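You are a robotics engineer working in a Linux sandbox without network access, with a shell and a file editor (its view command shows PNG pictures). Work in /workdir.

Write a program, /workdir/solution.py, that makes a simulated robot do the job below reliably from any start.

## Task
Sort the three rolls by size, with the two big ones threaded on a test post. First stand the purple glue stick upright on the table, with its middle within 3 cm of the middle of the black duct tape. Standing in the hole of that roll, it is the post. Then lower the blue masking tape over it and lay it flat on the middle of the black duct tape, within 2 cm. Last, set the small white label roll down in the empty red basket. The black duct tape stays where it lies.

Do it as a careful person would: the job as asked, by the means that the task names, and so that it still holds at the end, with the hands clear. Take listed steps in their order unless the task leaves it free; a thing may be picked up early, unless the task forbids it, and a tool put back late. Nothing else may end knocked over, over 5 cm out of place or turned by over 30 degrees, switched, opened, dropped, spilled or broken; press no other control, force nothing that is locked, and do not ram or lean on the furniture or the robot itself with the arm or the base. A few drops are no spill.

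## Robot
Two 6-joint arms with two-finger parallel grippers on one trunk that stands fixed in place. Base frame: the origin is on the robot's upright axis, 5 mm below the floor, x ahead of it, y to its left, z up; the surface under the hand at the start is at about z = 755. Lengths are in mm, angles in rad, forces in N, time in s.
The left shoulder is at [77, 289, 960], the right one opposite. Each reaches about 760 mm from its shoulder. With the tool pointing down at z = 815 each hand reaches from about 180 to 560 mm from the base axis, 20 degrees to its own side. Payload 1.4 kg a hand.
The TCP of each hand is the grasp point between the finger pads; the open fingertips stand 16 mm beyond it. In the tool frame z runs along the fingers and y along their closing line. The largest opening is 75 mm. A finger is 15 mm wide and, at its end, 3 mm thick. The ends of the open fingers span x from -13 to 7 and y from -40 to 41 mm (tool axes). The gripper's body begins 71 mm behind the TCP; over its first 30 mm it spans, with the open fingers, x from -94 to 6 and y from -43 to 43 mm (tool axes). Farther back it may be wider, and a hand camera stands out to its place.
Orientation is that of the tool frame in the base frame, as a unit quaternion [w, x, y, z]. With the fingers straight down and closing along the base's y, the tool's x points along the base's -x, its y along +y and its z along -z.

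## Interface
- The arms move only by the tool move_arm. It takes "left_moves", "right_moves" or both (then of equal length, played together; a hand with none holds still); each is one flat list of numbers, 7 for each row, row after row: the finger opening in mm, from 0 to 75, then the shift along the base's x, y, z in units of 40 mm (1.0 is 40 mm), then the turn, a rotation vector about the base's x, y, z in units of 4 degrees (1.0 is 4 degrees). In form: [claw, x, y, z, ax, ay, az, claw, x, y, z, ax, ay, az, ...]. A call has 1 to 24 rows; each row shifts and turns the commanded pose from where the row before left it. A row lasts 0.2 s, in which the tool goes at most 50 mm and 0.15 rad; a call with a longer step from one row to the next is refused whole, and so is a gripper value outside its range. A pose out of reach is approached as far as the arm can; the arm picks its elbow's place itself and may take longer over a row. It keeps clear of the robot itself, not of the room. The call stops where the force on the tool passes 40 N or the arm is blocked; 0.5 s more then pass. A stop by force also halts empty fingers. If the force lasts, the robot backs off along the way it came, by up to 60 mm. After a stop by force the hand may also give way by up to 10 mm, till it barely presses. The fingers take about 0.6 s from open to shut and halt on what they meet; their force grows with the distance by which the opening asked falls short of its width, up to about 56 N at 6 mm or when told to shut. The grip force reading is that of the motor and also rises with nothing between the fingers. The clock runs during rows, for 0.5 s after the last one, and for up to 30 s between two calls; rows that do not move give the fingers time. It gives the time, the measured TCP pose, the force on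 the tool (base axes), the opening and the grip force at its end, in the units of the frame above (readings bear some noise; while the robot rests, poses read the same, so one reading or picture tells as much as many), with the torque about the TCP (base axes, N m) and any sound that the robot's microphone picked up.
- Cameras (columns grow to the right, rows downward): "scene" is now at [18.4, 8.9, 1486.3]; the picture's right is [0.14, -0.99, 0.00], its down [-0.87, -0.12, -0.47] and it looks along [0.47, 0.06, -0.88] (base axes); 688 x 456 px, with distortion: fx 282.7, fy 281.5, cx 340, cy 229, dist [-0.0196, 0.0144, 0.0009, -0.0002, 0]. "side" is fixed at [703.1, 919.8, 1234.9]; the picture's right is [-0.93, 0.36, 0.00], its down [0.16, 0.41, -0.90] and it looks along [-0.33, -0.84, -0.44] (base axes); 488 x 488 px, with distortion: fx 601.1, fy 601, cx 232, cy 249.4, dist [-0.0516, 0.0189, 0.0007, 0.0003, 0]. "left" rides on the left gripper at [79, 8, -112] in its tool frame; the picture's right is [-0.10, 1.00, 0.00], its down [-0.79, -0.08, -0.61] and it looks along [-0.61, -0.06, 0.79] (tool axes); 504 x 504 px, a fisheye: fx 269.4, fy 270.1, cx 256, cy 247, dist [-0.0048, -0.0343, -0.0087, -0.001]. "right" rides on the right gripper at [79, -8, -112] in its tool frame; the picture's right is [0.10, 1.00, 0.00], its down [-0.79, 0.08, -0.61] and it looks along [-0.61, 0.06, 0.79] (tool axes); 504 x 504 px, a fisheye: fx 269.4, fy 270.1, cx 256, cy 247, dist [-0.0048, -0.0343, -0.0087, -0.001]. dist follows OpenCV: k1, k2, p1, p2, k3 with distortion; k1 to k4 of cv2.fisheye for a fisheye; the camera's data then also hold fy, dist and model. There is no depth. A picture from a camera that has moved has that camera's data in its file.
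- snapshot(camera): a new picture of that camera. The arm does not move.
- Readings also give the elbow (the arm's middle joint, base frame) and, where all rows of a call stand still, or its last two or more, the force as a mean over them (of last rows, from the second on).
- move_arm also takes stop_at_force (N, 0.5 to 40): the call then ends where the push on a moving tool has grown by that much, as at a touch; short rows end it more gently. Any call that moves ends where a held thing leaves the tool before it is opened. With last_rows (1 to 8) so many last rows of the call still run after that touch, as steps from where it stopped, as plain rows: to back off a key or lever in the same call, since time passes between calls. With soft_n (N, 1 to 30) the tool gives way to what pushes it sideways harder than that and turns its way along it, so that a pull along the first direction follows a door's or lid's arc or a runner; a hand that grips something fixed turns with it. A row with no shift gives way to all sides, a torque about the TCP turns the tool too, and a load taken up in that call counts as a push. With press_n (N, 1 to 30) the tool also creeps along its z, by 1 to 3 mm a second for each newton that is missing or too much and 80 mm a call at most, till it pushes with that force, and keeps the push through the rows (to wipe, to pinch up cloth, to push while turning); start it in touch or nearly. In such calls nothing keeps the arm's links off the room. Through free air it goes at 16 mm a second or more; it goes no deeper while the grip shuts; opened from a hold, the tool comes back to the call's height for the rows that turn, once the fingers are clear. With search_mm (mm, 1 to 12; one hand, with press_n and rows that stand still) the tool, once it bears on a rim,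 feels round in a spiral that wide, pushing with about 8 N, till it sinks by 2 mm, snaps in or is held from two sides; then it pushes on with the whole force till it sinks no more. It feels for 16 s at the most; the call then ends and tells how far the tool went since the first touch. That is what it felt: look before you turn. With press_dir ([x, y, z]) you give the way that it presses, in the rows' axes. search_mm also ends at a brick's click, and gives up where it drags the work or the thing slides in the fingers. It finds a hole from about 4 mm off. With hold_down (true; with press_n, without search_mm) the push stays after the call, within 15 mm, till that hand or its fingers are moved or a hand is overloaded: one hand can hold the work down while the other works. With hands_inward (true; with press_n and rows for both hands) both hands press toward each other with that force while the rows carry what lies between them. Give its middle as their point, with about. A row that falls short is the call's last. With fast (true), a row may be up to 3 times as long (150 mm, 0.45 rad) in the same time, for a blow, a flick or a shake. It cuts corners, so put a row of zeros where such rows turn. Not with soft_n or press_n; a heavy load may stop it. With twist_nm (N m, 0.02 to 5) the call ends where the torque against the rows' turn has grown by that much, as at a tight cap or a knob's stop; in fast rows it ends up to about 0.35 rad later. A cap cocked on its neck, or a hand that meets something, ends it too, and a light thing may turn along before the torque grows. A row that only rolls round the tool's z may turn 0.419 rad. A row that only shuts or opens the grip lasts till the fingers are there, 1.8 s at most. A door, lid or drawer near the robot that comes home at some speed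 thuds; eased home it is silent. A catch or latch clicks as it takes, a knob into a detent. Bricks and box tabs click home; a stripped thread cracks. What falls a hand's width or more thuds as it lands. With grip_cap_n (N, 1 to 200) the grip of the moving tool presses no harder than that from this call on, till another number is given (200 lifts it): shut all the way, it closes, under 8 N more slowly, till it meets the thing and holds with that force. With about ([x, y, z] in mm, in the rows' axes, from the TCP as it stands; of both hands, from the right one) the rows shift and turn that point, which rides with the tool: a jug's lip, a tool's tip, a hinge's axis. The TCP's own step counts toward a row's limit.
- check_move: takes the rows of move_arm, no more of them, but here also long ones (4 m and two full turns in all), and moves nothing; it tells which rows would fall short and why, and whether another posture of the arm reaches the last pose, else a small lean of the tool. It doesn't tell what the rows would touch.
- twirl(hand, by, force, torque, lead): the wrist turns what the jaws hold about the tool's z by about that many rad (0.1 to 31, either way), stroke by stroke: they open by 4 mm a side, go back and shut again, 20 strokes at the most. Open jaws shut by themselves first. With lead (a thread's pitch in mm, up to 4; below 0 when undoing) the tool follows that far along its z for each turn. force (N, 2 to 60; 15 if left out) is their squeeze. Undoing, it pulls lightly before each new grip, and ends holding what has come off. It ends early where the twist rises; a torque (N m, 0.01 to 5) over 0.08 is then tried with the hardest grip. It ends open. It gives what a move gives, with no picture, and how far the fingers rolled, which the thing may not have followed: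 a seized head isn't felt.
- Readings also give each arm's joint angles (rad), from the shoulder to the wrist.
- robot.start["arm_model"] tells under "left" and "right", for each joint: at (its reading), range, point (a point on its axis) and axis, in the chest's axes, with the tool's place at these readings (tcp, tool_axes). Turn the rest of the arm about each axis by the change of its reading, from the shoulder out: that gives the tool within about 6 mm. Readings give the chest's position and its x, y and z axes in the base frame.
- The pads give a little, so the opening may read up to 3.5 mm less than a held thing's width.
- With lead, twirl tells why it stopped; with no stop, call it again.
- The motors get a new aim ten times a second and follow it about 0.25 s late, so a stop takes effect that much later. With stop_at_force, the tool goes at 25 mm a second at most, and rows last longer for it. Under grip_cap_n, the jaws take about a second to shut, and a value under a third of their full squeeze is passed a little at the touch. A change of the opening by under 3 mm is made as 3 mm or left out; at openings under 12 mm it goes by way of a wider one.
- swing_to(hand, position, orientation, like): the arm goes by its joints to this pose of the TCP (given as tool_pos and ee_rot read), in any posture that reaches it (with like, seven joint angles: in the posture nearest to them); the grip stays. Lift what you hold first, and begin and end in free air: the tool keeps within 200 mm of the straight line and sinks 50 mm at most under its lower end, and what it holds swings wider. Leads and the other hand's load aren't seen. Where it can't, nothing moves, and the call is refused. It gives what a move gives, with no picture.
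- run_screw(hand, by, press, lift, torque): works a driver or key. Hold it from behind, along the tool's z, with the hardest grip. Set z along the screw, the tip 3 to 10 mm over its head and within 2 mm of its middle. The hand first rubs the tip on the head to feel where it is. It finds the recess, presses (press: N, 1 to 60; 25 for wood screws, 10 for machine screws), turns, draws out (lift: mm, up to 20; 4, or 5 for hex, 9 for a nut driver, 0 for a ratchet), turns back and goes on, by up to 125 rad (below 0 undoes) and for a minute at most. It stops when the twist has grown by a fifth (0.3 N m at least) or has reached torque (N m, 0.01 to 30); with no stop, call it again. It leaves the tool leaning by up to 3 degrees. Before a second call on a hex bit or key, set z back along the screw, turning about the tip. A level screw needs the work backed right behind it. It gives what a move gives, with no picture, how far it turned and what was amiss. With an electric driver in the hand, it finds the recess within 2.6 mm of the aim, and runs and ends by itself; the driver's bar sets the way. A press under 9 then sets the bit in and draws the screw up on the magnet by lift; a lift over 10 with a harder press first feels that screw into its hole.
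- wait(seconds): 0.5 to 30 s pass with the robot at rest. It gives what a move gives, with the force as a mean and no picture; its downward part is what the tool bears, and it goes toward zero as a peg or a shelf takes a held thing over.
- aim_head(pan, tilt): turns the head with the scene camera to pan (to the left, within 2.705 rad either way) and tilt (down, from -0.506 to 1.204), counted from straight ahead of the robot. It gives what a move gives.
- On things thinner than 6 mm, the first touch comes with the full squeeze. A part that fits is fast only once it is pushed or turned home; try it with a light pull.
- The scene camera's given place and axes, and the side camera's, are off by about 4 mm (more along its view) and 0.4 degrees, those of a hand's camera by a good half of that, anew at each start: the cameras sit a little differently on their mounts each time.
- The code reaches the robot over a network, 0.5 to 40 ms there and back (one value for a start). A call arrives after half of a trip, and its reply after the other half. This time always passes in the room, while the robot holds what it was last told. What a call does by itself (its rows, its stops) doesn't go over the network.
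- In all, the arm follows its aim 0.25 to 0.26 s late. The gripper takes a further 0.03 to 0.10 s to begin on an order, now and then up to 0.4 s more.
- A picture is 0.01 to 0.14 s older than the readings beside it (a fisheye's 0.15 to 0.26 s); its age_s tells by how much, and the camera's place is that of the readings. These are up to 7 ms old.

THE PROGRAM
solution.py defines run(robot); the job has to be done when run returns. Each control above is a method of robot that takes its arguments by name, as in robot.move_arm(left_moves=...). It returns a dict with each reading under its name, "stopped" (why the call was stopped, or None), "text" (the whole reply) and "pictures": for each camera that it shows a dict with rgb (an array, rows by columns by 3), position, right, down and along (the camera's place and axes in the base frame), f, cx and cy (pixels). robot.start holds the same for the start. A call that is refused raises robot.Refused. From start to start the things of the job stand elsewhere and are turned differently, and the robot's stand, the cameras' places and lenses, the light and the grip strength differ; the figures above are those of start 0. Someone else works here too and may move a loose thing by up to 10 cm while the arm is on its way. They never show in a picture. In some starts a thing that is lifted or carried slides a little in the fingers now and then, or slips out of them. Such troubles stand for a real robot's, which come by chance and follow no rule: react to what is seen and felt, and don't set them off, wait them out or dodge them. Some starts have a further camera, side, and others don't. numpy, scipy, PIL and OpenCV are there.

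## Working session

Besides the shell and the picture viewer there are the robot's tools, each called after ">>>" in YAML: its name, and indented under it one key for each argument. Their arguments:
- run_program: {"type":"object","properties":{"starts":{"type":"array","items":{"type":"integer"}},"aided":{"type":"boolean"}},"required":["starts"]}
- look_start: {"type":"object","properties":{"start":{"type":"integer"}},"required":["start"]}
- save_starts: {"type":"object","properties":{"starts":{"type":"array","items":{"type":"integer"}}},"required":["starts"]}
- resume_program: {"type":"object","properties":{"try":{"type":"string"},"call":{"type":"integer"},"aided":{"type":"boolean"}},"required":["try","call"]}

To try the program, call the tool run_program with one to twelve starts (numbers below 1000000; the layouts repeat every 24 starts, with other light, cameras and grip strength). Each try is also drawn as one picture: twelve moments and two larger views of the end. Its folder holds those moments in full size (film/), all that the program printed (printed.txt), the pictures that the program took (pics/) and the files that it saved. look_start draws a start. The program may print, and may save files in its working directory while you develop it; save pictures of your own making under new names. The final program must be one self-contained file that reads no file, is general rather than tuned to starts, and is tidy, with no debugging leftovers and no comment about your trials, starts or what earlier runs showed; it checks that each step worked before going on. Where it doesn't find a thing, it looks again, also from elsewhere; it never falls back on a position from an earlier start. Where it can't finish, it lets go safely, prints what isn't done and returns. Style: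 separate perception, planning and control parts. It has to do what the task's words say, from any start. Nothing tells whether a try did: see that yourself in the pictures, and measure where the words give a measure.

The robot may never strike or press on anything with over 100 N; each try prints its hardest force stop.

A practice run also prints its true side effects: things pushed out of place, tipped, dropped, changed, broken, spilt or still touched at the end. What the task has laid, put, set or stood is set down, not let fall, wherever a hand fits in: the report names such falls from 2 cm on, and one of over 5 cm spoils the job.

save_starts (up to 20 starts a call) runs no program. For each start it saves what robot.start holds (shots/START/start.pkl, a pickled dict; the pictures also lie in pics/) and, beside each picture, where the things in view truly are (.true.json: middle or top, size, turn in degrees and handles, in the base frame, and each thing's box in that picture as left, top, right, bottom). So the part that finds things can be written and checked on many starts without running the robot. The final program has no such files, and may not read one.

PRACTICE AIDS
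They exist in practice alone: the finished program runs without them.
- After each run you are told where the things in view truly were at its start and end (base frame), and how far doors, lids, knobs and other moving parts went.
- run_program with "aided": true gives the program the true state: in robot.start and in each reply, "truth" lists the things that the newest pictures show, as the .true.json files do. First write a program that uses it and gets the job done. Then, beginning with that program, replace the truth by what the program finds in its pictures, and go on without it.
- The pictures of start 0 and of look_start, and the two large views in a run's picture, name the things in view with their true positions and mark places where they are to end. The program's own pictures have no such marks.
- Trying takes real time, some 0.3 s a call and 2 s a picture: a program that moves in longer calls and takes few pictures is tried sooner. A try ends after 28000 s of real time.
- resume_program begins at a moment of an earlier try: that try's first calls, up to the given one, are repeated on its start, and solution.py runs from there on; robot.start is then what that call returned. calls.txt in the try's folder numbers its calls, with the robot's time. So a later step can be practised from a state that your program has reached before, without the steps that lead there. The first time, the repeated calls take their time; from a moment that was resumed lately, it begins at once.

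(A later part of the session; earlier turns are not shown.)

```bash
cd /workdir/dev && cat src/40_control.py
```

```text
# ======================================================================================
# Control: move one arm, work its fingers, take pictures with its camera
# ======================================================================================

class Arm:
    ROW_SHIFT, ROW_TURN, ROWS_PER_CALL = 40.0, 4 * DEG, 24      # the units and the limit of move_arm

    def __init__(self, robot, side):
        self.robot, self.side, self.reply = robot, side, robot.start
        self.kinematics = Kinematics(np.add(robot.start["arm_model"][side]["point"][0],
                                            robot.start["chest position"]))
        self.claw = min(self.width, 75.0)
        self.load = None        # the held thing, in the tool frame
        outward = np.sign(self.kinematics.foot[1])
        self.rest = Pose(np.array([250, 450 * outward, 990]), turn(20 * DEG * outward * UP) @ FINGERS_DOWN)
        self.stated_mount, self.mount = self.calibrate(Picture(robot.start["pictures"][side]))

    def calibrate(self, picture):
        """The camera's pose in the tool frame, as stated and as the sight of the fingers shows it."""
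        picture.eye = self.pose.inverse() @ picture.eye
        fingers = fit_outline(picture, Body(Hand(self.width), Pose(np.zeros(3))), 2.5, 0.15 * DEG, reach=7)
        return picture.eye, fingers.body.pose.inverse() @ picture.eye if fingers.quality > 0.5 else picture.eye

    @property
    def width(self):
        return self.reply[self.side + "_grip_width"]

    @property
    def force(self):
        return np.array(self.reply[self.side + "_force"], float)

    @property
    def pose(self):
        R = Rotation.from_quat(np.roll(self.reply[self.side + "_ee_rot"], -1)).as_matrix()
        return self.kinematics.leaned(Pose(np.array(self.reply[self.side + "_tool_pos"], float), R))

    def parts(self):
        """Points on each convex part of the whole arm."""
        joints = (self.kinematics.foot + Kinematics.SHOULDER_HEIGHT * UP, self.reply[self.side + "_elbow"],
                  self.pose.to_base(Kinematics.WRIST - Kinematics.WRIST_LINK * UP))
        ball = 50 * unit(box_points((-1, -1, -1), (1, 1, 1), 1.5))
        links = [np.vstack([ball + start, ball + end]) for start, end in zip(joints, joints[1:])]
        return links + [self.pose.to_base(part) for part in Hand(self.width).parts()]

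    def take_picture(self):
        """A picture from the hand's camera, and the tool's pose at that moment."""
        picture = Picture(self.robot.snapshot(camera=self.side)["pictures"][self.side], close=True)
        tool = self.kinematics.leaned(picture.eye @ self.stated_mount.inverse())
        picture.eye = tool @ self.mount
        picture.block_plate()
        for part in Hand(self.width).parts()[:-2]:
            picture.block(tool.to_base(part))
        return picture, tool

    def send(self, steps, **options):
        """Play rows, given as a shift and a rotation vector each."""
        rows = [[self.claw, *(step[:3] / self.ROW_SHIFT), *(step[3:] / self.ROW_TURN)] for step in steps]
        for first in range(0, len(rows), self.ROWS_PER_CALL):
            moves = np.ravel(rows[first:first + self.ROWS_PER_CALL]).tolist()
            self.reply = self.robot.move_arm(**{self.side + "_moves": moves}, **options)
            if self.load and self.width < 0.4 * HANDLING[self.load.shape].width:
                lost, self.load = self.load, None
                raise Setback(f"the {lost.shape.name} slipped out of the fingers")
            if self.reply["stopped"]:
                raise Setback(f"the {self.side} arm was stopped: {self.reply['stopped']}")
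            if "out of reach" in self.reply["text"]:
                raise Setback(f"the {self.side} arm fell short of its way")

    def unfold(self):
        """Swing the arm out and up by its joints if it is folded; going straight up, it would meet the robot."""
        if self.kinematics.joints(self.pose)[2] > Kinematics.HIGHEST[2]:
            position = self.pose.p + self.kinematics.swing(self.pose.p) @ (60, 0, 130)
            self.reply = self.robot.swing_to(hand=self.side, position=position.tolist(),
                                             orientation=self.reply[self.side + "_ee_rot"])

    def follow(self, way, pace):
        """Make the motion of a way, at about pace mm a row, starting and ending gently."""
        steps = np.hstack([np.diff(way.p, axis=0), turn_vector(way.R[1:] @ np.swapaxes(way.R[:-1], 1, 2))])
        sizes = np.maximum(np.linalg.norm(steps[:, :3], axis=1), 280 * np.linalg.norm(steps[:, 3:], axis=1))
        progress, made = np.cumsum([0, *sizes + 1e-6]), np.cumsum([np.zeros(6), *steps], axis=0)
        speeds = np.ones(int(progress[-1] / pace) + 1)
        if len(speeds) > 1:
            speeds = np.r_[0.4, speeds, 0.4]
        marks = np.cumsum([0, *speeds]) / speeds.sum() * progress[-1]
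        self.send(np.diff([np.interp(marks, progress, column) for column in made.T]).T)

    def move(self, target, pace=14):
        self.follow(self.pose.line_to(target, 50), pace)

    def rise(self, height):
        if height > 3:
            self.move(self.pose.shifted(height * UP), pace=12)

    def settle(self, target, tolerance):
        """Go straight to a pose, then make up for what friction leaves short."""
        self.move(target)
        aim, lag = target, 0.0
        for _ in range(5):
            before = self.pose.p
            miss = target.p - before
            miss[2] -= np.clip(miss[2], 0, 3)       # turning back up would only stir the joints' friction
            if length(miss * (1, 1, 0.5)) < tolerance:
                return
            aim = Pose(aim.p + 0.7 * miss, target.R @ self.pose.R.T @ aim.R)
            self.move(Pose(before + 0.7 * miss, target.R))
            lag = max(0.0, lag - 0.7 * miss[2] - (before[2] - self.pose.p[2]))
            if lag > 15 and self.pose.p[2] - target.p[2] > 6 and self.force[2] > 6:
                self.follow(aim.line_to(target.shifted((self.pose.p[2] - target.p[2] + 25) * UP), 50), 12)
                raise Setback(f"something is under the {self.side} hand")

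    def step_down(self, target, play):
        """Go a short step down, steering back if more than play aside of the target; return how far it fell short."""
        step, before, miss = 2.5, self.pose.p[2], (target.p - self.pose.p) * (1, 1, 0)
        self.move(self.pose.shifted(unit(miss) * np.clip(0.6 * (length(miss) - play), 0, 1.5) - step * UP))
        return 0.8 * step - (before - self.pose.p[2])

    def straddle(self, target):
        """Ease the open fingers past a thing's top edge; in one go, the joints' friction could swing them onto it."""
        end, lag = self.pose.p[2] - 18, 0.0
        while self.pose.p[2] > end:
            lag = max(0.0, lag + self.step_down(target, play=0.3))
            if lag > (5 if self.force[2] > 11 else 28):
                self.rise(lag + 20)
                raise Setback(f"something is under the {self.side} hand")

    def touch_down(self, target):
        """Lower the load in short steps until the hand lags behind them; return how high over the target that is."""
        height, lag = self.pose.p[2] - target.p[2], 0.0
        while height > -12 and lag < np.clip(2 + height, 2.5, 16):
            lag = max(0.0, lag + self.step_down(target, play=1.7))
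            height = self.pose.p[2] - target.p[2]
        return height

    def set_fingers(self, opening, **options):
        self.claw = opening
        self.send(np.zeros((3, 6)), **options)

    def grip(self, body):
        handling, opening = HANDLING[body.shape], self.claw
        self.set_fingers(0, grip_cap_n=handling.squeeze)
        if abs(self.width - handling.width) > 7:
            self.set_fingers(opening)
            raise Setback(f"the fingers did not close on the {body.shape.name} as they should")
        self.load = body.carried(self.pose.inverse())

    def release(self):
        """Open the fingers; return where the load is left."""
        body, self.load = self.load.carried(self.pose), None
        self.set_fingers(HANDLING[body.shape].release)
        return body


class Head:
    TILT = 1.0

    def __init__(self, robot):
        self.robot, self.pan = robot, None

    def aim(self, pan):
        if pan != self.pan:
            self.robot.aim_head(pan=pan, tilt=self.TILT)
            self.pan = pan

    def take_picture(self, arms, table):
        """A picture from the head, raised along with the table: it has no measure of heights of its own."""
        picture = Picture(self.robot.snapshot(camera=HEAD)["pictures"][HEAD])
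        picture.block_plate()
        for part in chain(*(arm.parts() for arm in arms)):
            picture.block(part)
        picture.eye = picture.eye.shifted((table - ROUGH_TABLE) * UP)
        return picture
```

```bash
cd /workdir/dev && cat src/50_job.py
```

```text
# ======================================================================================
# The job: its steps, their checks, and what to do after a setback
# ======================================================================================

def off_middle(world, shape):
    return world.things[shape].pose.offset_from(world.things[DUCT].pose)[0]


def post_stands(world):
    if not world.knows(STICK, DUCT):
        return False
    stick = world.things[STICK]
    leeway = 27 if tape_is_threaded(world) else 16      # the tape has yet to pass over it
    return is_upright(stick) and abs(stick.foot - world.table) < 20 and off_middle(world, STICK) < leeway


def tape_is_threaded(world):
    if not world.knows(MASKING, DUCT):
        return False
    tape = world.things[MASKING]
    return is_upright(tape) and abs(tape.foot - world.things[DUCT].top) < 15 and off_middle(world, MASKING) < 16


def tape_bars_the_post(world):
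    return (world.knows(MASKING, DUCT) and world.things[MASKING].top > world.things[DUCT].top
            and off_middle(world, MASKING) < DUCT.bore + MASKING.radius)


def label_is_in_basket(world):
    if not world.knows(LABEL, BASKET):
        return False
    label, basket = world.things[LABEL], world.things[BASKET]
    return BASKET.beyond_floor(basket.pose.to_local(label.pose.p)) < -10 and label.foot < world.table + 30


@dataclass(frozen=True)
class Step:
    words: str
    shape: object           # what is moved
    marks: tuple            # what its goal depends on
    goal: object            # world -> Goal
    holds: object = None    # world -> whether the thing is at its goal


STEPS = (
    Step("stand the glue stick in the duct tape", STICK, (DUCT,), post_goal, post_stands),
    Step("lay the masking tape over the post", MASKING, (DUCT, STICK), stack_goal, tape_is_threaded),
    Step("set the label roll in the basket", LABEL, (BASKET,), basket_goal, label_is_in_basket),
)


def set_aside(shape):
    return Step(f"set the {shape.name} on a free place", shape, (), lambda world: free_goal(world, shape))


class Job:
    ROUNDS = 20
    PATIENCE = 4        # how often the same setback is put up with

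    def __init__(self, robot):
        self.robot = robot
        self.head = Head(robot)
        self.arms = [Arm(robot, side) for side in ("left", "right")]
        self.world = World()
        self.taken = set()          # things that a hand has held
        self.not_set_down = set()   # those of them that are held or have fallen
        self.setbacks = Counter()

    @property
    def holder(self):
        return next((arm for arm in self.arms if arm.load), None)

    # ---- Looking ----

    def look(self, arm, wanted, sought=()):
        """Bring the world, an arm's lean and its load up to date with its camera; return what is seen and gone."""
        picture, tool = arm.take_picture()
        if arm.load:
            fit = fit_held(picture, arm.load, tool, self.world.without(arm.load.shape))
            arm.load = fit.body.carried(tool.inverse()) if fit else arm.load
        fits, gone = self.world.find(picture, wanted, sought, [arm.load.carried(tool)] if arm.load else [])
        twist = arm.kinematics.learn_lean(tool, *measure_lean(fits.values()))
        fits = {shape: replace(fit, body=Body(shape, fit.body.pose.turned(twist, tool.p)))
                for shape, fit in fits.items()}
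        self.world.update(arm.side, fits, handled=wanted[0] if wanted else None)
        return set(fits), gone

    def glance(self, wanted):
        """Bring the wanted things up to date with the head's camera; return what is seen and gone."""
        held = [arm.load.carried(arm.pose) for arm in self.arms if arm.load]
        fits, gone = self.world.find(self.head.take_picture(self.arms, self.world.table), wanted, wanted, held)
        self.world.update(HEAD, fits)
        for shape in gone:
            del self.world.things[shape]
        return set(fits), gone

    def survey(self):
        """Move the empty hands out of the way and look the table over, turning the head if a thing is missing."""
        for arm in self.arms:
            self.park(arm)
        for pan in 0.0, 0.4, -0.4, 0.0:
            self.head.aim(pan)
            self.glance(THINGS)
            if len(self.world.things) + bool(self.holder) == len(THINGS):
                return

    def seek(self, shape):
        """Find a thing from close by: where it should be, else near the other things, else all over the table."""
        bodies = sorted(self.world.things.values(), key=lambda body: body.shape is not shape)
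        spread = [np.array([x, y, 0]) for y in (-420, -140, 140, 420) for x in (290, 520)]
        for point in [body.pose.p for body in bodies] + spread if shape is not BASKET else []:
            arm = min(self.arms, key=lambda arm: length((point - arm.kinematics.foot)[:2]))
            arm.claw = 75
            self.world.suit(arm.side)
            self.travel(arm, plan_view(arm.kinematics, self.world, point))
            if shape in self.look(arm, (shape,), sought=(shape,))[0]:
                return
        self.world.things.pop(shape, None)
        raise Setback(f"the {shape.name} is not to be found")

    # ---- Moving ----

    def park(self, arm):
        if not arm.load and length(arm.pose.p - arm.rest.p) > 30:
            arm.unfold()
            arm.rise(self.world.table + STICK.height + 35 - arm.pose.p[2])
            arm.follow(plan_way(arm.kinematics, self.world, arm.pose, arm.rest, arm.width, None), 34)

    def travel(self, arm, target):
        """Take an arm to a pose, clear of everything and with the other arm parked."""
        for other in self.arms:
            if other is not arm:
                self.park(other)
        way = plan_way(arm.kinematics, self.world, arm.pose, target, max(arm.width, arm.claw), arm.load)
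        arm.follow(way, 22 if arm.load else 34)

    def line_up(self, arm, plan, guides, stages):
        """Come down over a planned pose in stages of (height, tolerance), looking and planning anew at each.

        plan(previous) gives the pose and its cost; the guides are the things that it depends on.
        """
        def replan(previous):
            pose, cost = plan(previous)
            if not np.isfinite(cost):
                raise Setback(f"there is no room or reach for the {arm.side} hand")
            return pose

        target, stage, tries = replan(None), 0, 0
        for _ in range(14):
            height, tolerance = stages[stage]
            distance, angle = arm.pose.offset_from(target)
            if stage == 0 and (distance > 25 or angle > 12 * DEG):
                self.travel(arm, target.shifted(height * UP))
            elif height == 0 and tries == 0:
                arm.straddle(target)
            arm.settle(target.shifted(height * UP), min(0.7 * tolerance, 6))
            seen, gone = self.look(arm, guides)
            if BASKET in guides:    # a hand's camera shows too little of it
                seen, gone = self.glance(guides)
            if guides and seen.isdisjoint(guides) and (stage == 0 or height > 0 and guides[0] in gone):
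                arm.rise(stages[0][0] - height)
                raise Setback(f"the {guides[0].name} is not where it was")
            target = replan(target)
            distance, angle = arm.pose.offset_from(target)
            if distance < tolerance * (1 + 0.3 * tries) and angle < (2 + tolerance / 3 + tries) * DEG:
                stage, tries = stage + 1, 0
                if stage == len(stages):
                    return target
            elif stage > 0 and (distance > 14 or angle > 12 * DEG):
                arm.rise(stages[0][0] - height)
                stage, tries = 0, 0
            else:
                tries += 1
        raise Setback(f"the {arm.side} hand could not be lined up")

    # ---- Handling ----

    def pick(self, arm, grasp, shape):
        """Take a thing, lift it a little and see how it sits in the hand."""
        world = self.world
        world.suit(arm.side)
        planned_for = world.things[shape]

        def plan(previous):
            if not is_near(world.things[shape], planned_for, 55):
                raise Setback(f"the {shape.name} is not where it was")
            return plan_pick(arm.kinematics, world, shape, grasp, previous)

        arm.claw = grasp.opening
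        clear = clear_height(world, plan(None)[0])
        self.line_up(arm, plan, (shape,), ((VIEW_RISE, 20), (clear, HANDLING[shape].precision), (0, 4)))
        body = world.things[shape]
        if shape.reversible and (arm.pose @ grasp.tool(shape).inverse()).axis @ body.pose.axis < 0:
            body = Body(shape, Pose.along(body.pose.p, -body.pose.axis))
        arm.grip(body)
        del world.things[shape]
        self.taken.add(shape)
        self.not_set_down.add(shape)
        arm.follow(plan_lift(world, arm.load, arm.pose, 60), 12)
        self.look(arm, ())
        if is_upright(body) and abs(arm.load.pose.to_local(FINGERTIP)[2]) > shape.height / 2 - 4:
            self.put_back(arm)
            raise Setback(f"the {shape.name} slid to the fingertips")

    def place(self, arm, step):
        """Set the arm's load down at the step's goal."""
        def plan(previous):
            return plan_place(arm.kinematics, self.world, arm.load, step.goal(self.world), previous)

        goal = step.goal(self.world)
        target = self.line_up(arm, plan, step.marks, ((goal.rise, goal.play + 3.5), (12, goal.play)))
        if arm.touch_down(target) > 11:
            arm.rise(goal.rise)
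            raise Setback(f"something is under the {step.shape.name}")
        self.let_go(arm, step.marks)

    def put_back(self, arm):
        """Lower the arm's load straight down until it rests, and let it go."""
        arm.touch_down(arm.pose.shifted((self.world.table - arm.load.carried(arm.pose).foot) * UP))
        self.let_go(arm)

    def let_go(self, arm, marks=()):
        """Open the fingers, draw back and look at the result."""
        shape = arm.load.shape
        self.world.things[shape] = at_rest(arm.release())
        self.not_set_down.discard(shape)
        arm.rise(VIEW_RISE)
        self.look(arm, (shape, *marks))

    def fetch(self, step):
        """Take the step's thing, or what is in its way, unless a close look shows that there is no need."""
        world, shape = self.world, step.shape
        for needed in (*step.marks, shape):
            if not world.knows(needed) or needed is shape and shape in self.taken:
                self.seek(needed)
        if self.undone()[:1] != [step]:
            return
        if shape is STICK and tape_bars_the_post(world):
            options = [set_aside(MASKING)]
        else:
            options = [step, set_aside(shape)]
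        for option in options:
            choice = plan_transfer(self.arms, world, option.shape, option.goal(world))
            if choice:
                return self.pick(*choice, option.shape)
        if not step.holds(world):
            raise Setback(f"no hand can take the {options[0].shape.name}")
        print(f"The {shape.name} fell into its place, and no hand can get at it to set it down anew.")
        self.not_set_down.discard(shape)

    def deliver(self, arm, step):
        """Take the arm's load to the step's goal or, if that can't be done as it is held, to a free place."""
        world, shape = self.world, arm.load.shape
        if not (shape is step.shape and world.knows(*step.marks)
                and np.isfinite(plan_place(arm.kinematics, world, arm.load, step.goal(world))[1])):
            step = set_aside(shape)
        self.place(arm, step)

    # ---- The course of the job ----

    def undone(self):
        return [step for step in STEPS if step.shape in self.not_set_down or not step.holds(self.world)]

    def attempt(self, action, *arguments):
        """Whether an action came to its end without a setback."""
        try:
            action(*arguments)
        except (Setback, self.robot.Refused) as setback:
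            print(f"Setback: {setback}.")
            self.setbacks[str(setback)] += 1
            return False
        return True

    def carry_out(self, step):
        """Fetch and deliver; a thing that twice fails to be delivered is put down to be taken anew."""
        if not self.holder:
            self.attempt(self.fetch, step)
        for option in step, step, None:
            if self.holder and not self.attempt(self.deliver, self.holder,
                                                option or set_aside(self.holder.load.shape)):
                self.attempt(self.survey)

    def run(self):
        self.attempt(self.survey)
        for _ in range(self.ROUNDS):
            if not self.undone() or max(self.setbacks.values(), default=0) > self.PATIENCE:
                break
            self.carry_out(self.undone()[0])
            self.attempt(self.survey)
        if self.holder:
            self.attempt(self.put_back, self.holder)
            self.attempt(self.survey)
        undone = "; ".join(step.words for step in self.undone())
        print(f"Not done: {undone}." if undone else "The job is done.")


def run(robot):
    Job(robot).run()
```

```bash
cd /workdir/dev && cat src/00_head.py
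```

```text
"""Stand the glue stick in the duct tape, thread the masking tape on it, put the label roll in the basket.

The file has five parts: models, perception, planning, control and the job itself.
Lengths are in mm and angles in rad; poses are in the base frame unless a name says otherwise.
"""
from collections import Counter
from dataclasses import dataclass, field, replace
from itertools import chain, combinations, product

import cv2
import numpy as np
from scipy.linalg import block_diag
from scipy.spatial.transform import Rotation

# ======================================================================================
# Models: poses, and the shapes of the things and of the hand
# ======================================================================================

DEG = np.pi / 180
AHEAD, LEFT, UP = np.eye(3)
FINGERS_DOWN = np.diag([-1.0, 1.0, -1.0])
HEAD = "scene"          # the name of the head's camera
ROUGH_TABLE = 755.0     # the table's height, until a hand's camera measures it


def unit(v):
    v = np.asarray(v, float)
    return v / np.maximum(np.linalg.norm(v, axis=-1, keepdims=True), 1e-9)


def length(v):
    return float(np.linalg.norm(v))


def turn(vector):
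    """The rotation matrix of each rotation vector."""
    return Rotation.from_rotvec(np.reshape(vector, (-1, 3))).as_matrix().reshape(np.shape(vector) + (3,))


def turn_vector(matrix):
    return Rotation.from_matrix(matrix).as_rotvec()


def angle_between(a, b):
    return float(np.arctan2(length(np.cross(a, b)), np.dot(a, b)))


def square_to(a):
    """Some unit vector at right angles to a."""
    return unit(np.cross(a, np.eye(3)[np.argmin(np.abs(a))]))


def turn_onto(a, b):
    """The smallest rotation that takes direction a to direction b."""
    pivot = np.cross(a, b)
    return turn(angle_between(a, b) * (unit(pivot) if length(pivot) > 1e-6 else square_to(a)))


def heading(angle):
    """Level unit vector(s) at the given angle(s) from the base's x."""
    angle = np.asarray(angle, float)
    return np.stack([np.cos(angle), np.sin(angle), np.zeros_like(angle)], -1)


def around(count):
    return np.arange(count) * 2 * np.pi / count


def ramp(value, low, high):
    return np.clip((value - low) / (high - low), 0, 1)


@dataclass(frozen=True, eq=False)
class Pose:
    """A position with an orientation, or an array of them."""
    p: np.ndarray
    R: np.ndarray = field(default_factory=lambda: np.eye(3))

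    @staticmethod
    def along(position, axis):
        """The pose with its z along axis and its y level."""
        level = unit(np.cross(UP, axis)) if length(axis[:2]) > 1e-6 else LEFT
        return Pose(np.asarray(position, float), np.column_stack([np.cross(level, axis), level, axis]))

    @staticmethod
    def chain(parts):
        return Pose(np.vstack([part.p.reshape(-1, 3) for part in parts]),
                    np.vstack([part.R.reshape(-1, 3, 3) for part in parts]))

    @property
    def axis(self):
        return self.R[..., 2]

    @property
    def tilt(self):
        return angle_between(self.axis, UP)

    def __len__(self):
        return len(self.p)

    def __getitem__(self, index):
        return Pose(self.p[index], self.R[index])

    def __matmul__(self, other):
        return Pose(self.p + (self.R @ other.p[..., None])[..., 0], self.R @ other.R)

    def inverse(self):
        return Pose(-self.p @ self.R, self.R.T)

    def to_base(self, points):
        origin = self.p if self.p.ndim == 1 else self.p[..., None, :]
        return np.asarray(points) @ np.swapaxes(self.R, -1, -2) + origin

    def to_local(self, points):
        return (np.asarray(points) - self.p) @ self.R

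    def shifted(self, shift):
        p = self.p + shift
        return Pose(p, np.broadcast_to(self.R, p.shape + (3,)).copy())

    def turned(self, rotation, centre):
        return Pose(centre + rotation @ (self.p - centre), rotation @ self.R)

    def offset_from(self, other):
        """How far it is from the other, seen from above, and by what angle it is turned against it."""
        cosine = (np.einsum("...ij,...ij", self.R, other.R) - 1) / 2
        return np.linalg.norm((self.p - other.p)[..., :2], axis=-1), np.arccos(np.clip(cosine, -1, 1))

    def line_to(self, other, spacing):
        """Poses along the straight way to the other, both ends included."""
        twist = turn_vector(other.R @ self.R.T)
        count = int(max(length(other.p - self.p), 250 * length(twist)) / spacing) + 2
        share = np.linspace(0, 1, count)[:, None]
        return Pose(self.p + share * (other.p - self.p), turn(share * twist) @ self.R)


# Colour channels of a picture. An edge of a model names the one that falls across it.
BLUE, PURPLE, RED, BLACK, PALE, LIGHT = range(6)


class Outline:
    """Points on the edges of a model, each with the step to the next one and the way outward."""

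    def __init__(self, plain, faint=()):
        """Takes strokes of (channel, points along an edge, outward direction); faint ones often don't show."""
        strokes = [(c, p, np.broadcast_to(o, p.shape)) for c, p, o in (*plain, *faint)]
        counts = [len(p) - 1 for _, p, _ in strokes]
        self.points = np.vstack([(p[1:] + p[:-1]) / 2 for _, p, _ in strokes])
        self.steps = np.vstack([p[1:] - p[:-1] for _, p, _ in strokes])
        self.outward = unit(np.vstack([o[1:] + o[:-1] for _, _, o in strokes]))
        self.channels = np.repeat([c for c, _, _ in strokes], counts)
        self.worth = np.repeat([1] * len(plain) + [0.35] * len(faint), counts)


def line(start, end, spacing):
    start, end = np.asarray(start, float), np.asarray(end, float)
    return np.linspace(start, end, int(length(end - start) / spacing) + 2)


def box_distance(*excess):
    """Signed distance to a box, from how far a point lies beyond each pair of its faces."""
    excess = np.stack(excess, -1)
    return np.linalg.norm(np.maximum(excess, 0), axis=-1) + np.minimum(excess.max(-1), 0)


def box_points(low, high, spacing):
    """Points spread over the faces of a box."""
    points = np.array(list(product(*(line([a], [b], spacing)[:, 0] for a, b in zip(low, high)))))
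    return points[((points == low) | (points == high)).any(1)]


@dataclass(frozen=True, eq=False)
class Cylinder:
    """A roll or the stick, about its own z axis, with the origin in its middle."""
    name: str
    radius: float
    bore: float
    height: float
    bands: tuple = ()      # (channel, from, to): coloured stretches of its side, counted from its foot
    circles: tuple = ()    # (channel, radius, +1 if the channel falls outward else -1) on its end faces
    postures: tuple = ()   # (tilt in degrees, height of its lowest point): ways in which it may rest
    fillet: float = 0.0    # radius of its rounded edges
    gloss: tuple = (0, 0)  # up to this height its side mirrors the table, when seen at less than this angle

    @property
    def size(self):
        return np.hypot(self.radius, self.height / 2)

    @property
    def reversible(self):
        return len(self.bands) == 1

    @property
    def patch(self):
        """Channel, radius and place along its axis of its most telling patch of colour."""
        channel, low, high = self.bands[-1]
        return channel, self.radius + 3, (low + high - self.height) / 2

    def orientations(self, tilt):
        count = 1 if tilt == 0 else 8
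        bearings = around(count) / (2 if tilt == 90 and self.reversible else 1)
        return turn(tilt * DEG * heading(bearings))

    def depth(self, axis):
        """How far its lowest point lies under its middle."""
        return abs(axis[2]) * self.height / 2 + length(axis[:2]) * self.radius

    def distance(self, points):
        """Signed distance from points in its own frame."""
        r = np.hypot(points[..., 0], points[..., 1])
        across = np.maximum(r - self.radius, self.bore - r) if self.bore else r - self.radius
        return box_distance(across, np.abs(points[..., 2]) - self.height / 2)

    def surface(self):
        """Points spread over its sides, in its own frame."""
        levels = line([-self.height / 2], [self.height / 2], 26)[:, 0]
        return np.vstack([r * heading(around(int(r * 0.35) + 3)) + z * UP
                          for r in (self.radius, self.bore) if r for z in levels])

    def outline(self, eye, spacing):
        """The edges that show from eye, in its own frame."""
        facing, away = np.arctan2(eye[1], eye[0]), length(eye[:2])
        graze = np.arccos(self.radius / max(away, self.radius))
        mirrored = self.gloss[0] if away - self.radius < self.gloss[1] * length(eye) else 0

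        def arc(radius, start, end):
            return heading(facing + line([start], [end], spacing / radius)[:, 0])

        plain, faint = [], []
        for channel, low, high in self.bands:
            strokes = plain if high == self.height > self.gloss[0] else faint
            low, high = max(low, mirrored) - self.height / 2, high - self.height / 2
            for level, side in ((low, -1), (high, 1)):
                is_end = side * level >= self.height / 2
                faces_eye = is_end and side * (eye[2] - level) > 0
                out = arc(self.radius, *((graze, 2 * np.pi - graze) if faces_eye else (-graze, graze)))
                points, slope = self.radius * out + level * UP, out * is_end + side * UP
                grazed = unit(out * abs(eye[2] - level) + side * np.abs(self.radius - out @ eye)[:, None] * UP)
                points += is_end * self.fillet * (grazed - slope)
                (plain if faces_eye else strokes).append((channel, points, slope))
            if graze > 0:
                for out in heading([facing - graze, facing + graze]):
                    strokes.append((channel, self.radius * out + line(low * UP, high * UP, spacing), out))
        if (abs(eye[2]) - self.height / 2) * self.radius > 1.6 * spacing * away:
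            for channel, radius, sense in self.circles:
                out = arc(radius, -graze, graze) if radius == self.radius else arc(radius, -np.pi, np.pi)
                points = radius * out + np.sign(eye[2]) * self.height / 2 * UP
                (faint if radius == self.radius else plain).append((channel, points, sense * out))
        return Outline(plain, faint)


class Basket:
    """A box with round corners, sloping walls and a lip, with the origin in its middle."""
    name = "basket"
    height, floor, size = 110.0, 4.0, 250.0
    core = np.array([141.0, 102.0])     # half the distance between the centres of its corners
    foot, lip = 25.0, 55.0              # how far it reaches beyond them, below and above
    patch = RED, 170.0, 0.0
    postures = ((0, 0),)

    def orientations(self, tilt):
        return turn(around(8)[:, None] / 2 * UP)

    def depth(self, axis):
        return self.height / 2

    def beyond_floor(self, points):
        """How far points lie outside the edge of its floor, seen from above."""
        return box_distance(*(np.abs(points[..., k]) - self.core[k] for k in (0, 1))) - self.foot

    def distance(self, points):
        out, z = self.beyond_floor(points), points[..., 2] + self.height / 2
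        handle = 10 * (np.abs(points[..., 1]) < 75)
        floor = box_distance(out, z - self.floor)
        wall = box_distance(np.abs(out - 0.15 * z + 2) - 3, z - self.height)
        lip = box_distance(np.abs(out - 23) - 9, np.maximum(z - self.height - handle, 92 - z))
        return np.minimum(floor, np.minimum(wall, lip))

    def outline(self, eye, spacing):
        """The foot of each wall that faces eye, and the lip of each other one."""
        strokes = []
        for out in heading(around(4)):
            half = abs(self.core @ out[:2])
            reach = np.cross(UP, out) * (abs(self.core[::-1] @ out[:2]) + 10)
            foot = (half + self.foot) * out - self.height / 2 * UP
            lip = (half + self.lip) * out + (self.height / 2 - 4) * UP
            faces_eye = np.cross(lip - foot, eye - foot) @ np.cross(UP, out) > 0
            middle, slope = (foot, out - UP) if faces_eye else (lip, out + UP)
            strokes.append((RED, line(middle - reach, middle + reach, spacing), slope))
        return Outline(strokes)


STICK = Cylinder("glue stick", 12.2, 0, 97, bands=((PURPLE, 0, 24), (PALE, 24, 58.5), (PURPLE, 58.5, 97)),
                 postures=((0, 0), (90, 0), (45, 0), (90, 40)), fillet=1.3, gloss=(18, 0.5))
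MASKING = Cylinder("masking tape", 56, 38, 25, bands=((BLUE, 0, 25),), circles=((BLUE, 41, -1),),
                   postures=((0, 0), (0, 48), (30, 10), (90, 0)))
DUCT = Cylinder("duct tape", 57.5, 38, 48, bands=((BLACK, 0, 48),), circles=((PALE, 57.5, 1), (BLACK, 41, -1)),
                postures=((0, 0),), gloss=(48, 0.33))
LABEL = Cylinder("label roll", 34, 12, 56, bands=((PALE, 0, 56),), circles=((LIGHT, 34, 1), (LIGHT, 13, -1)),
                 postures=((0, 0), (90, 0)))
BASKET = Basket()
THINGS = BASKET, MASKING, DUCT, LABEL, STICK


@dataclass(frozen=True, eq=False)
class Body:
    """A shape at a pose."""
    shape: object
    pose: Pose

    @property
    def foot(self):
        """Height of its lowest point."""
        return self.pose.p[2] - self.shape.depth(self.pose.axis)

    @property
    def top(self):
        return 2 * self.pose.p[2] - self.foot

    def distance(self, points):
        return self.shape.distance(self.pose.to_local(points))

    def shifted(self, shift):
        return Body(self.shape, self.pose.shifted(shift))

    def carried(self, tool):
        """Where a body given in the tool frame is."""
        return Body(self.shape, tool @ self.pose)


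@dataclass(frozen=True)
class Hand:
    """The gripper at an opening, in the tool frame."""
    opening: float
    SECTIONS = ((15, -4, 3), (0, -17, 5.5), (-13, -29, 8), (-28, -42, 14), (-44, -57, 21), (-56, -90, 24))
    BACK = 6.5      # a section of a finger: its z, the x of its slanted edge, its thickness; BACK is its other x

    def finger(self, side, sections):
        return np.array([(x, side * (self.opening / 2 + out), z) for z, front, thickness in sections
                         for x in line([front], [self.BACK], 20)[:, 0] for out in (0, thickness)])

    def parts(self):
        """Points on each of its convex parts, the camera last."""
        fingers = [self.finger(side, sections) for side in (1, -1)
                   for sections in (self.SECTIONS[:3], self.SECTIONS[2:5], self.SECTIONS[4:])]
        palm = box_points((-94, -43, -90), (6, 43, -66), 26)
        motor = np.vstack([31 * heading(around(8)) + (-44, 0, z) for z in range(-115, -250, -40)])
        stalk = line((-10, 0, -108), (70, 0, -115), 12)
        return [*fingers, palm, motor, stalk, box_points((69, -22, -137), (103, 22, -103), 24)]

    def surface(self):
        return np.unique(np.vstack(self.parts()), axis=0)

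    def outline(self, eye, spacing):
        """The edges of the fingers as the hand's own camera sees them."""
        edges = (((6.5, 3.2, 11), (6.5, 7.5, -12.9), (0, 1, 0)),
                 ((6.5, 7.5, -12.9), (6.5, 21.3, -46), (0, 1, 0)),
                 ((-7.4, -0.4, 11), (-42.7, 1.7, -28), (0, -1, 0)),
                 ((6.5, 0.3, 14), (6.5, 2.3, 14), (0, 0, 1)))
        return Outline([(BLACK, (line(start, end, spacing) + (0, self.opening / 2, 0)) * mirror, out * mirror)
                        for mirror in np.array([(1, 1, 1), (1, -1, 1)]) for start, end, out in edges])


ARM_FOOT = Cylinder("foot of an arm", 55, 0, 150)
PLATE = np.array([(-100.0, -480.0, 797.0), (165.0, 480.0, 859.0)])     # corners of the plate that bears the arms


class Kinematics:
    """One arm's links and joint ranges, and how its hand truly leans against its readings."""
    SHOULDER_OUT, SHOULDER_HEIGHT, UPPER_ARM, FOREARM, WRIST_LINK = 20.0, 960.0, 264.0, 252.2, 74.0
    FOREARM_KINK, FOREARM_RADIUS = 0.24, 60.0
    WRIST = np.array([-44.0, 0.0, -166.3])      # in the tool frame
    # bearing, upper arm from upright, elbow bend, wrist pitch, sideways tilt, roll
    LOWEST = np.array([-1.8, -1.0, 0.0, -1.536, -1.3, -2.059])
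    HIGHEST = np.array([1.8, 2.0, 2.72, 1.536, 1.3, 2.059])

    def __init__(self, foot):
        self.foot = foot * (1, 1, 0)
        self.lean = np.zeros(3)     # a rotation vector in axes that swing round with the arm
        self.lean_doubt = 5 * DEG

    def swing(self, position):
        out = position - self.foot
        return turn(np.arctan2(out[..., 1:2], out[..., :1]) * UP)

    def leaned(self, tool, sense=1):
        """The true pose for a pose as read, or with sense -1 the other way round."""
        return Pose(tool.p, turn(self.swing(tool.p) @ self.lean * sense) @ tool.R)

    def learn_lean(self, tool, twist, doubt):
        """Take in the twist that would make the table look level; return the rotation adopted."""
        share = self.lean_doubt ** 2 / (self.lean_doubt ** 2 + doubt ** 2)
        self.lean = self.lean + share * twist @ self.swing(tool.p)
        self.lean_doubt = np.hypot(np.sqrt(share) * doubt, 0.8 * DEG)
        return turn(share * twist)

    def joints(self, tool):
        tool = self.leaned(tool, -1)
        wrist = tool.p + tool.R @ self.WRIST
        out = wrist - self.foot
        R = np.swapaxes(self.swing(wrist), -1, -2) @ tool.R
        pitch = np.arctan2(R[..., 0, 2], -R[..., 2, 2])
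        ahead = np.cos(pitch)[..., None] * R[..., 0, :] + np.sin(pitch)[..., None] * R[..., 2, :]
        reach = np.hypot(out[..., 0], out[..., 1]) - self.SHOULDER_OUT - self.WRIST_LINK * np.sin(pitch)
        rise = out[..., 2] - self.SHOULDER_HEIGHT + self.WRIST_LINK * np.cos(pitch)
        a, b = self.UPPER_ARM, self.FOREARM
        bend = np.arccos(np.clip((reach ** 2 + rise ** 2 - a * a - b * b) / (2 * a * b), -1, 1))
        upper = np.arctan2(reach, rise) - np.arctan2(b * np.sin(bend), a + b * np.cos(bend))
        return np.stack([np.arctan2(out[..., 1], out[..., 0]), upper, bend,
                         np.pi - self.FOREARM_KINK - pitch - upper - bend,
                         np.arcsin(R[..., 1, 2].clip(-1, 1)), np.arctan2(-ahead[..., 1], -ahead[..., 0])], -1)

    def link_ends(self, joints):
        """Where the elbow, the end of the forearm and the wrist are."""
        slopes = np.cumsum(joints[..., 1:4, None] + [[0], [0], [self.FOREARM_KINK]], -2)
        out = heading(joints[..., :1])
        links = [[self.UPPER_ARM], [self.FOREARM], [self.WRIST_LINK]] * (np.sin(slopes) * out + np.cos(slopes) * UP)
        shoulder = self.foot + self.SHOULDER_OUT * out + self.SHOULDER_HEIGHT * UP
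        return np.moveaxis(shoulder + np.cumsum(links, -2), -2, 0)

    def tool(self, joints):
        bearing, upper, bend, wrist_pitch, tilt, roll = np.moveaxis(joints, -1, 0)[..., None]
        pitch = np.pi - self.FOREARM_KINK - wrist_pitch - upper - bend
        R = turn(bearing * UP) @ turn(-pitch * LEFT) @ turn(tilt * AHEAD) @ turn(roll * UP) @ FINGERS_DOWN
        return self.leaned(Pose(self.link_ends(joints)[2] - R @ self.WRIST, R))

    def forearm(self, tool):
        """Points along the middle of the forearm and the wrist."""
        elbow, end, wrist = self.link_ends(self.joints(tool))
        return np.stack([wrist, *np.linspace(end, elbow, 6)[:4]], -2)

    def slack(self, tool):
        """How far the joint nearest to an end of its range is from it. A slight bend of the elbow counts little."""
        joints = self.joints(tool)
        slack = np.minimum(joints - self.LOWEST, self.HIGHEST - joints).min(-1)
        return np.minimum(slack, 0.43 * joints[..., 2] ** 2)
```

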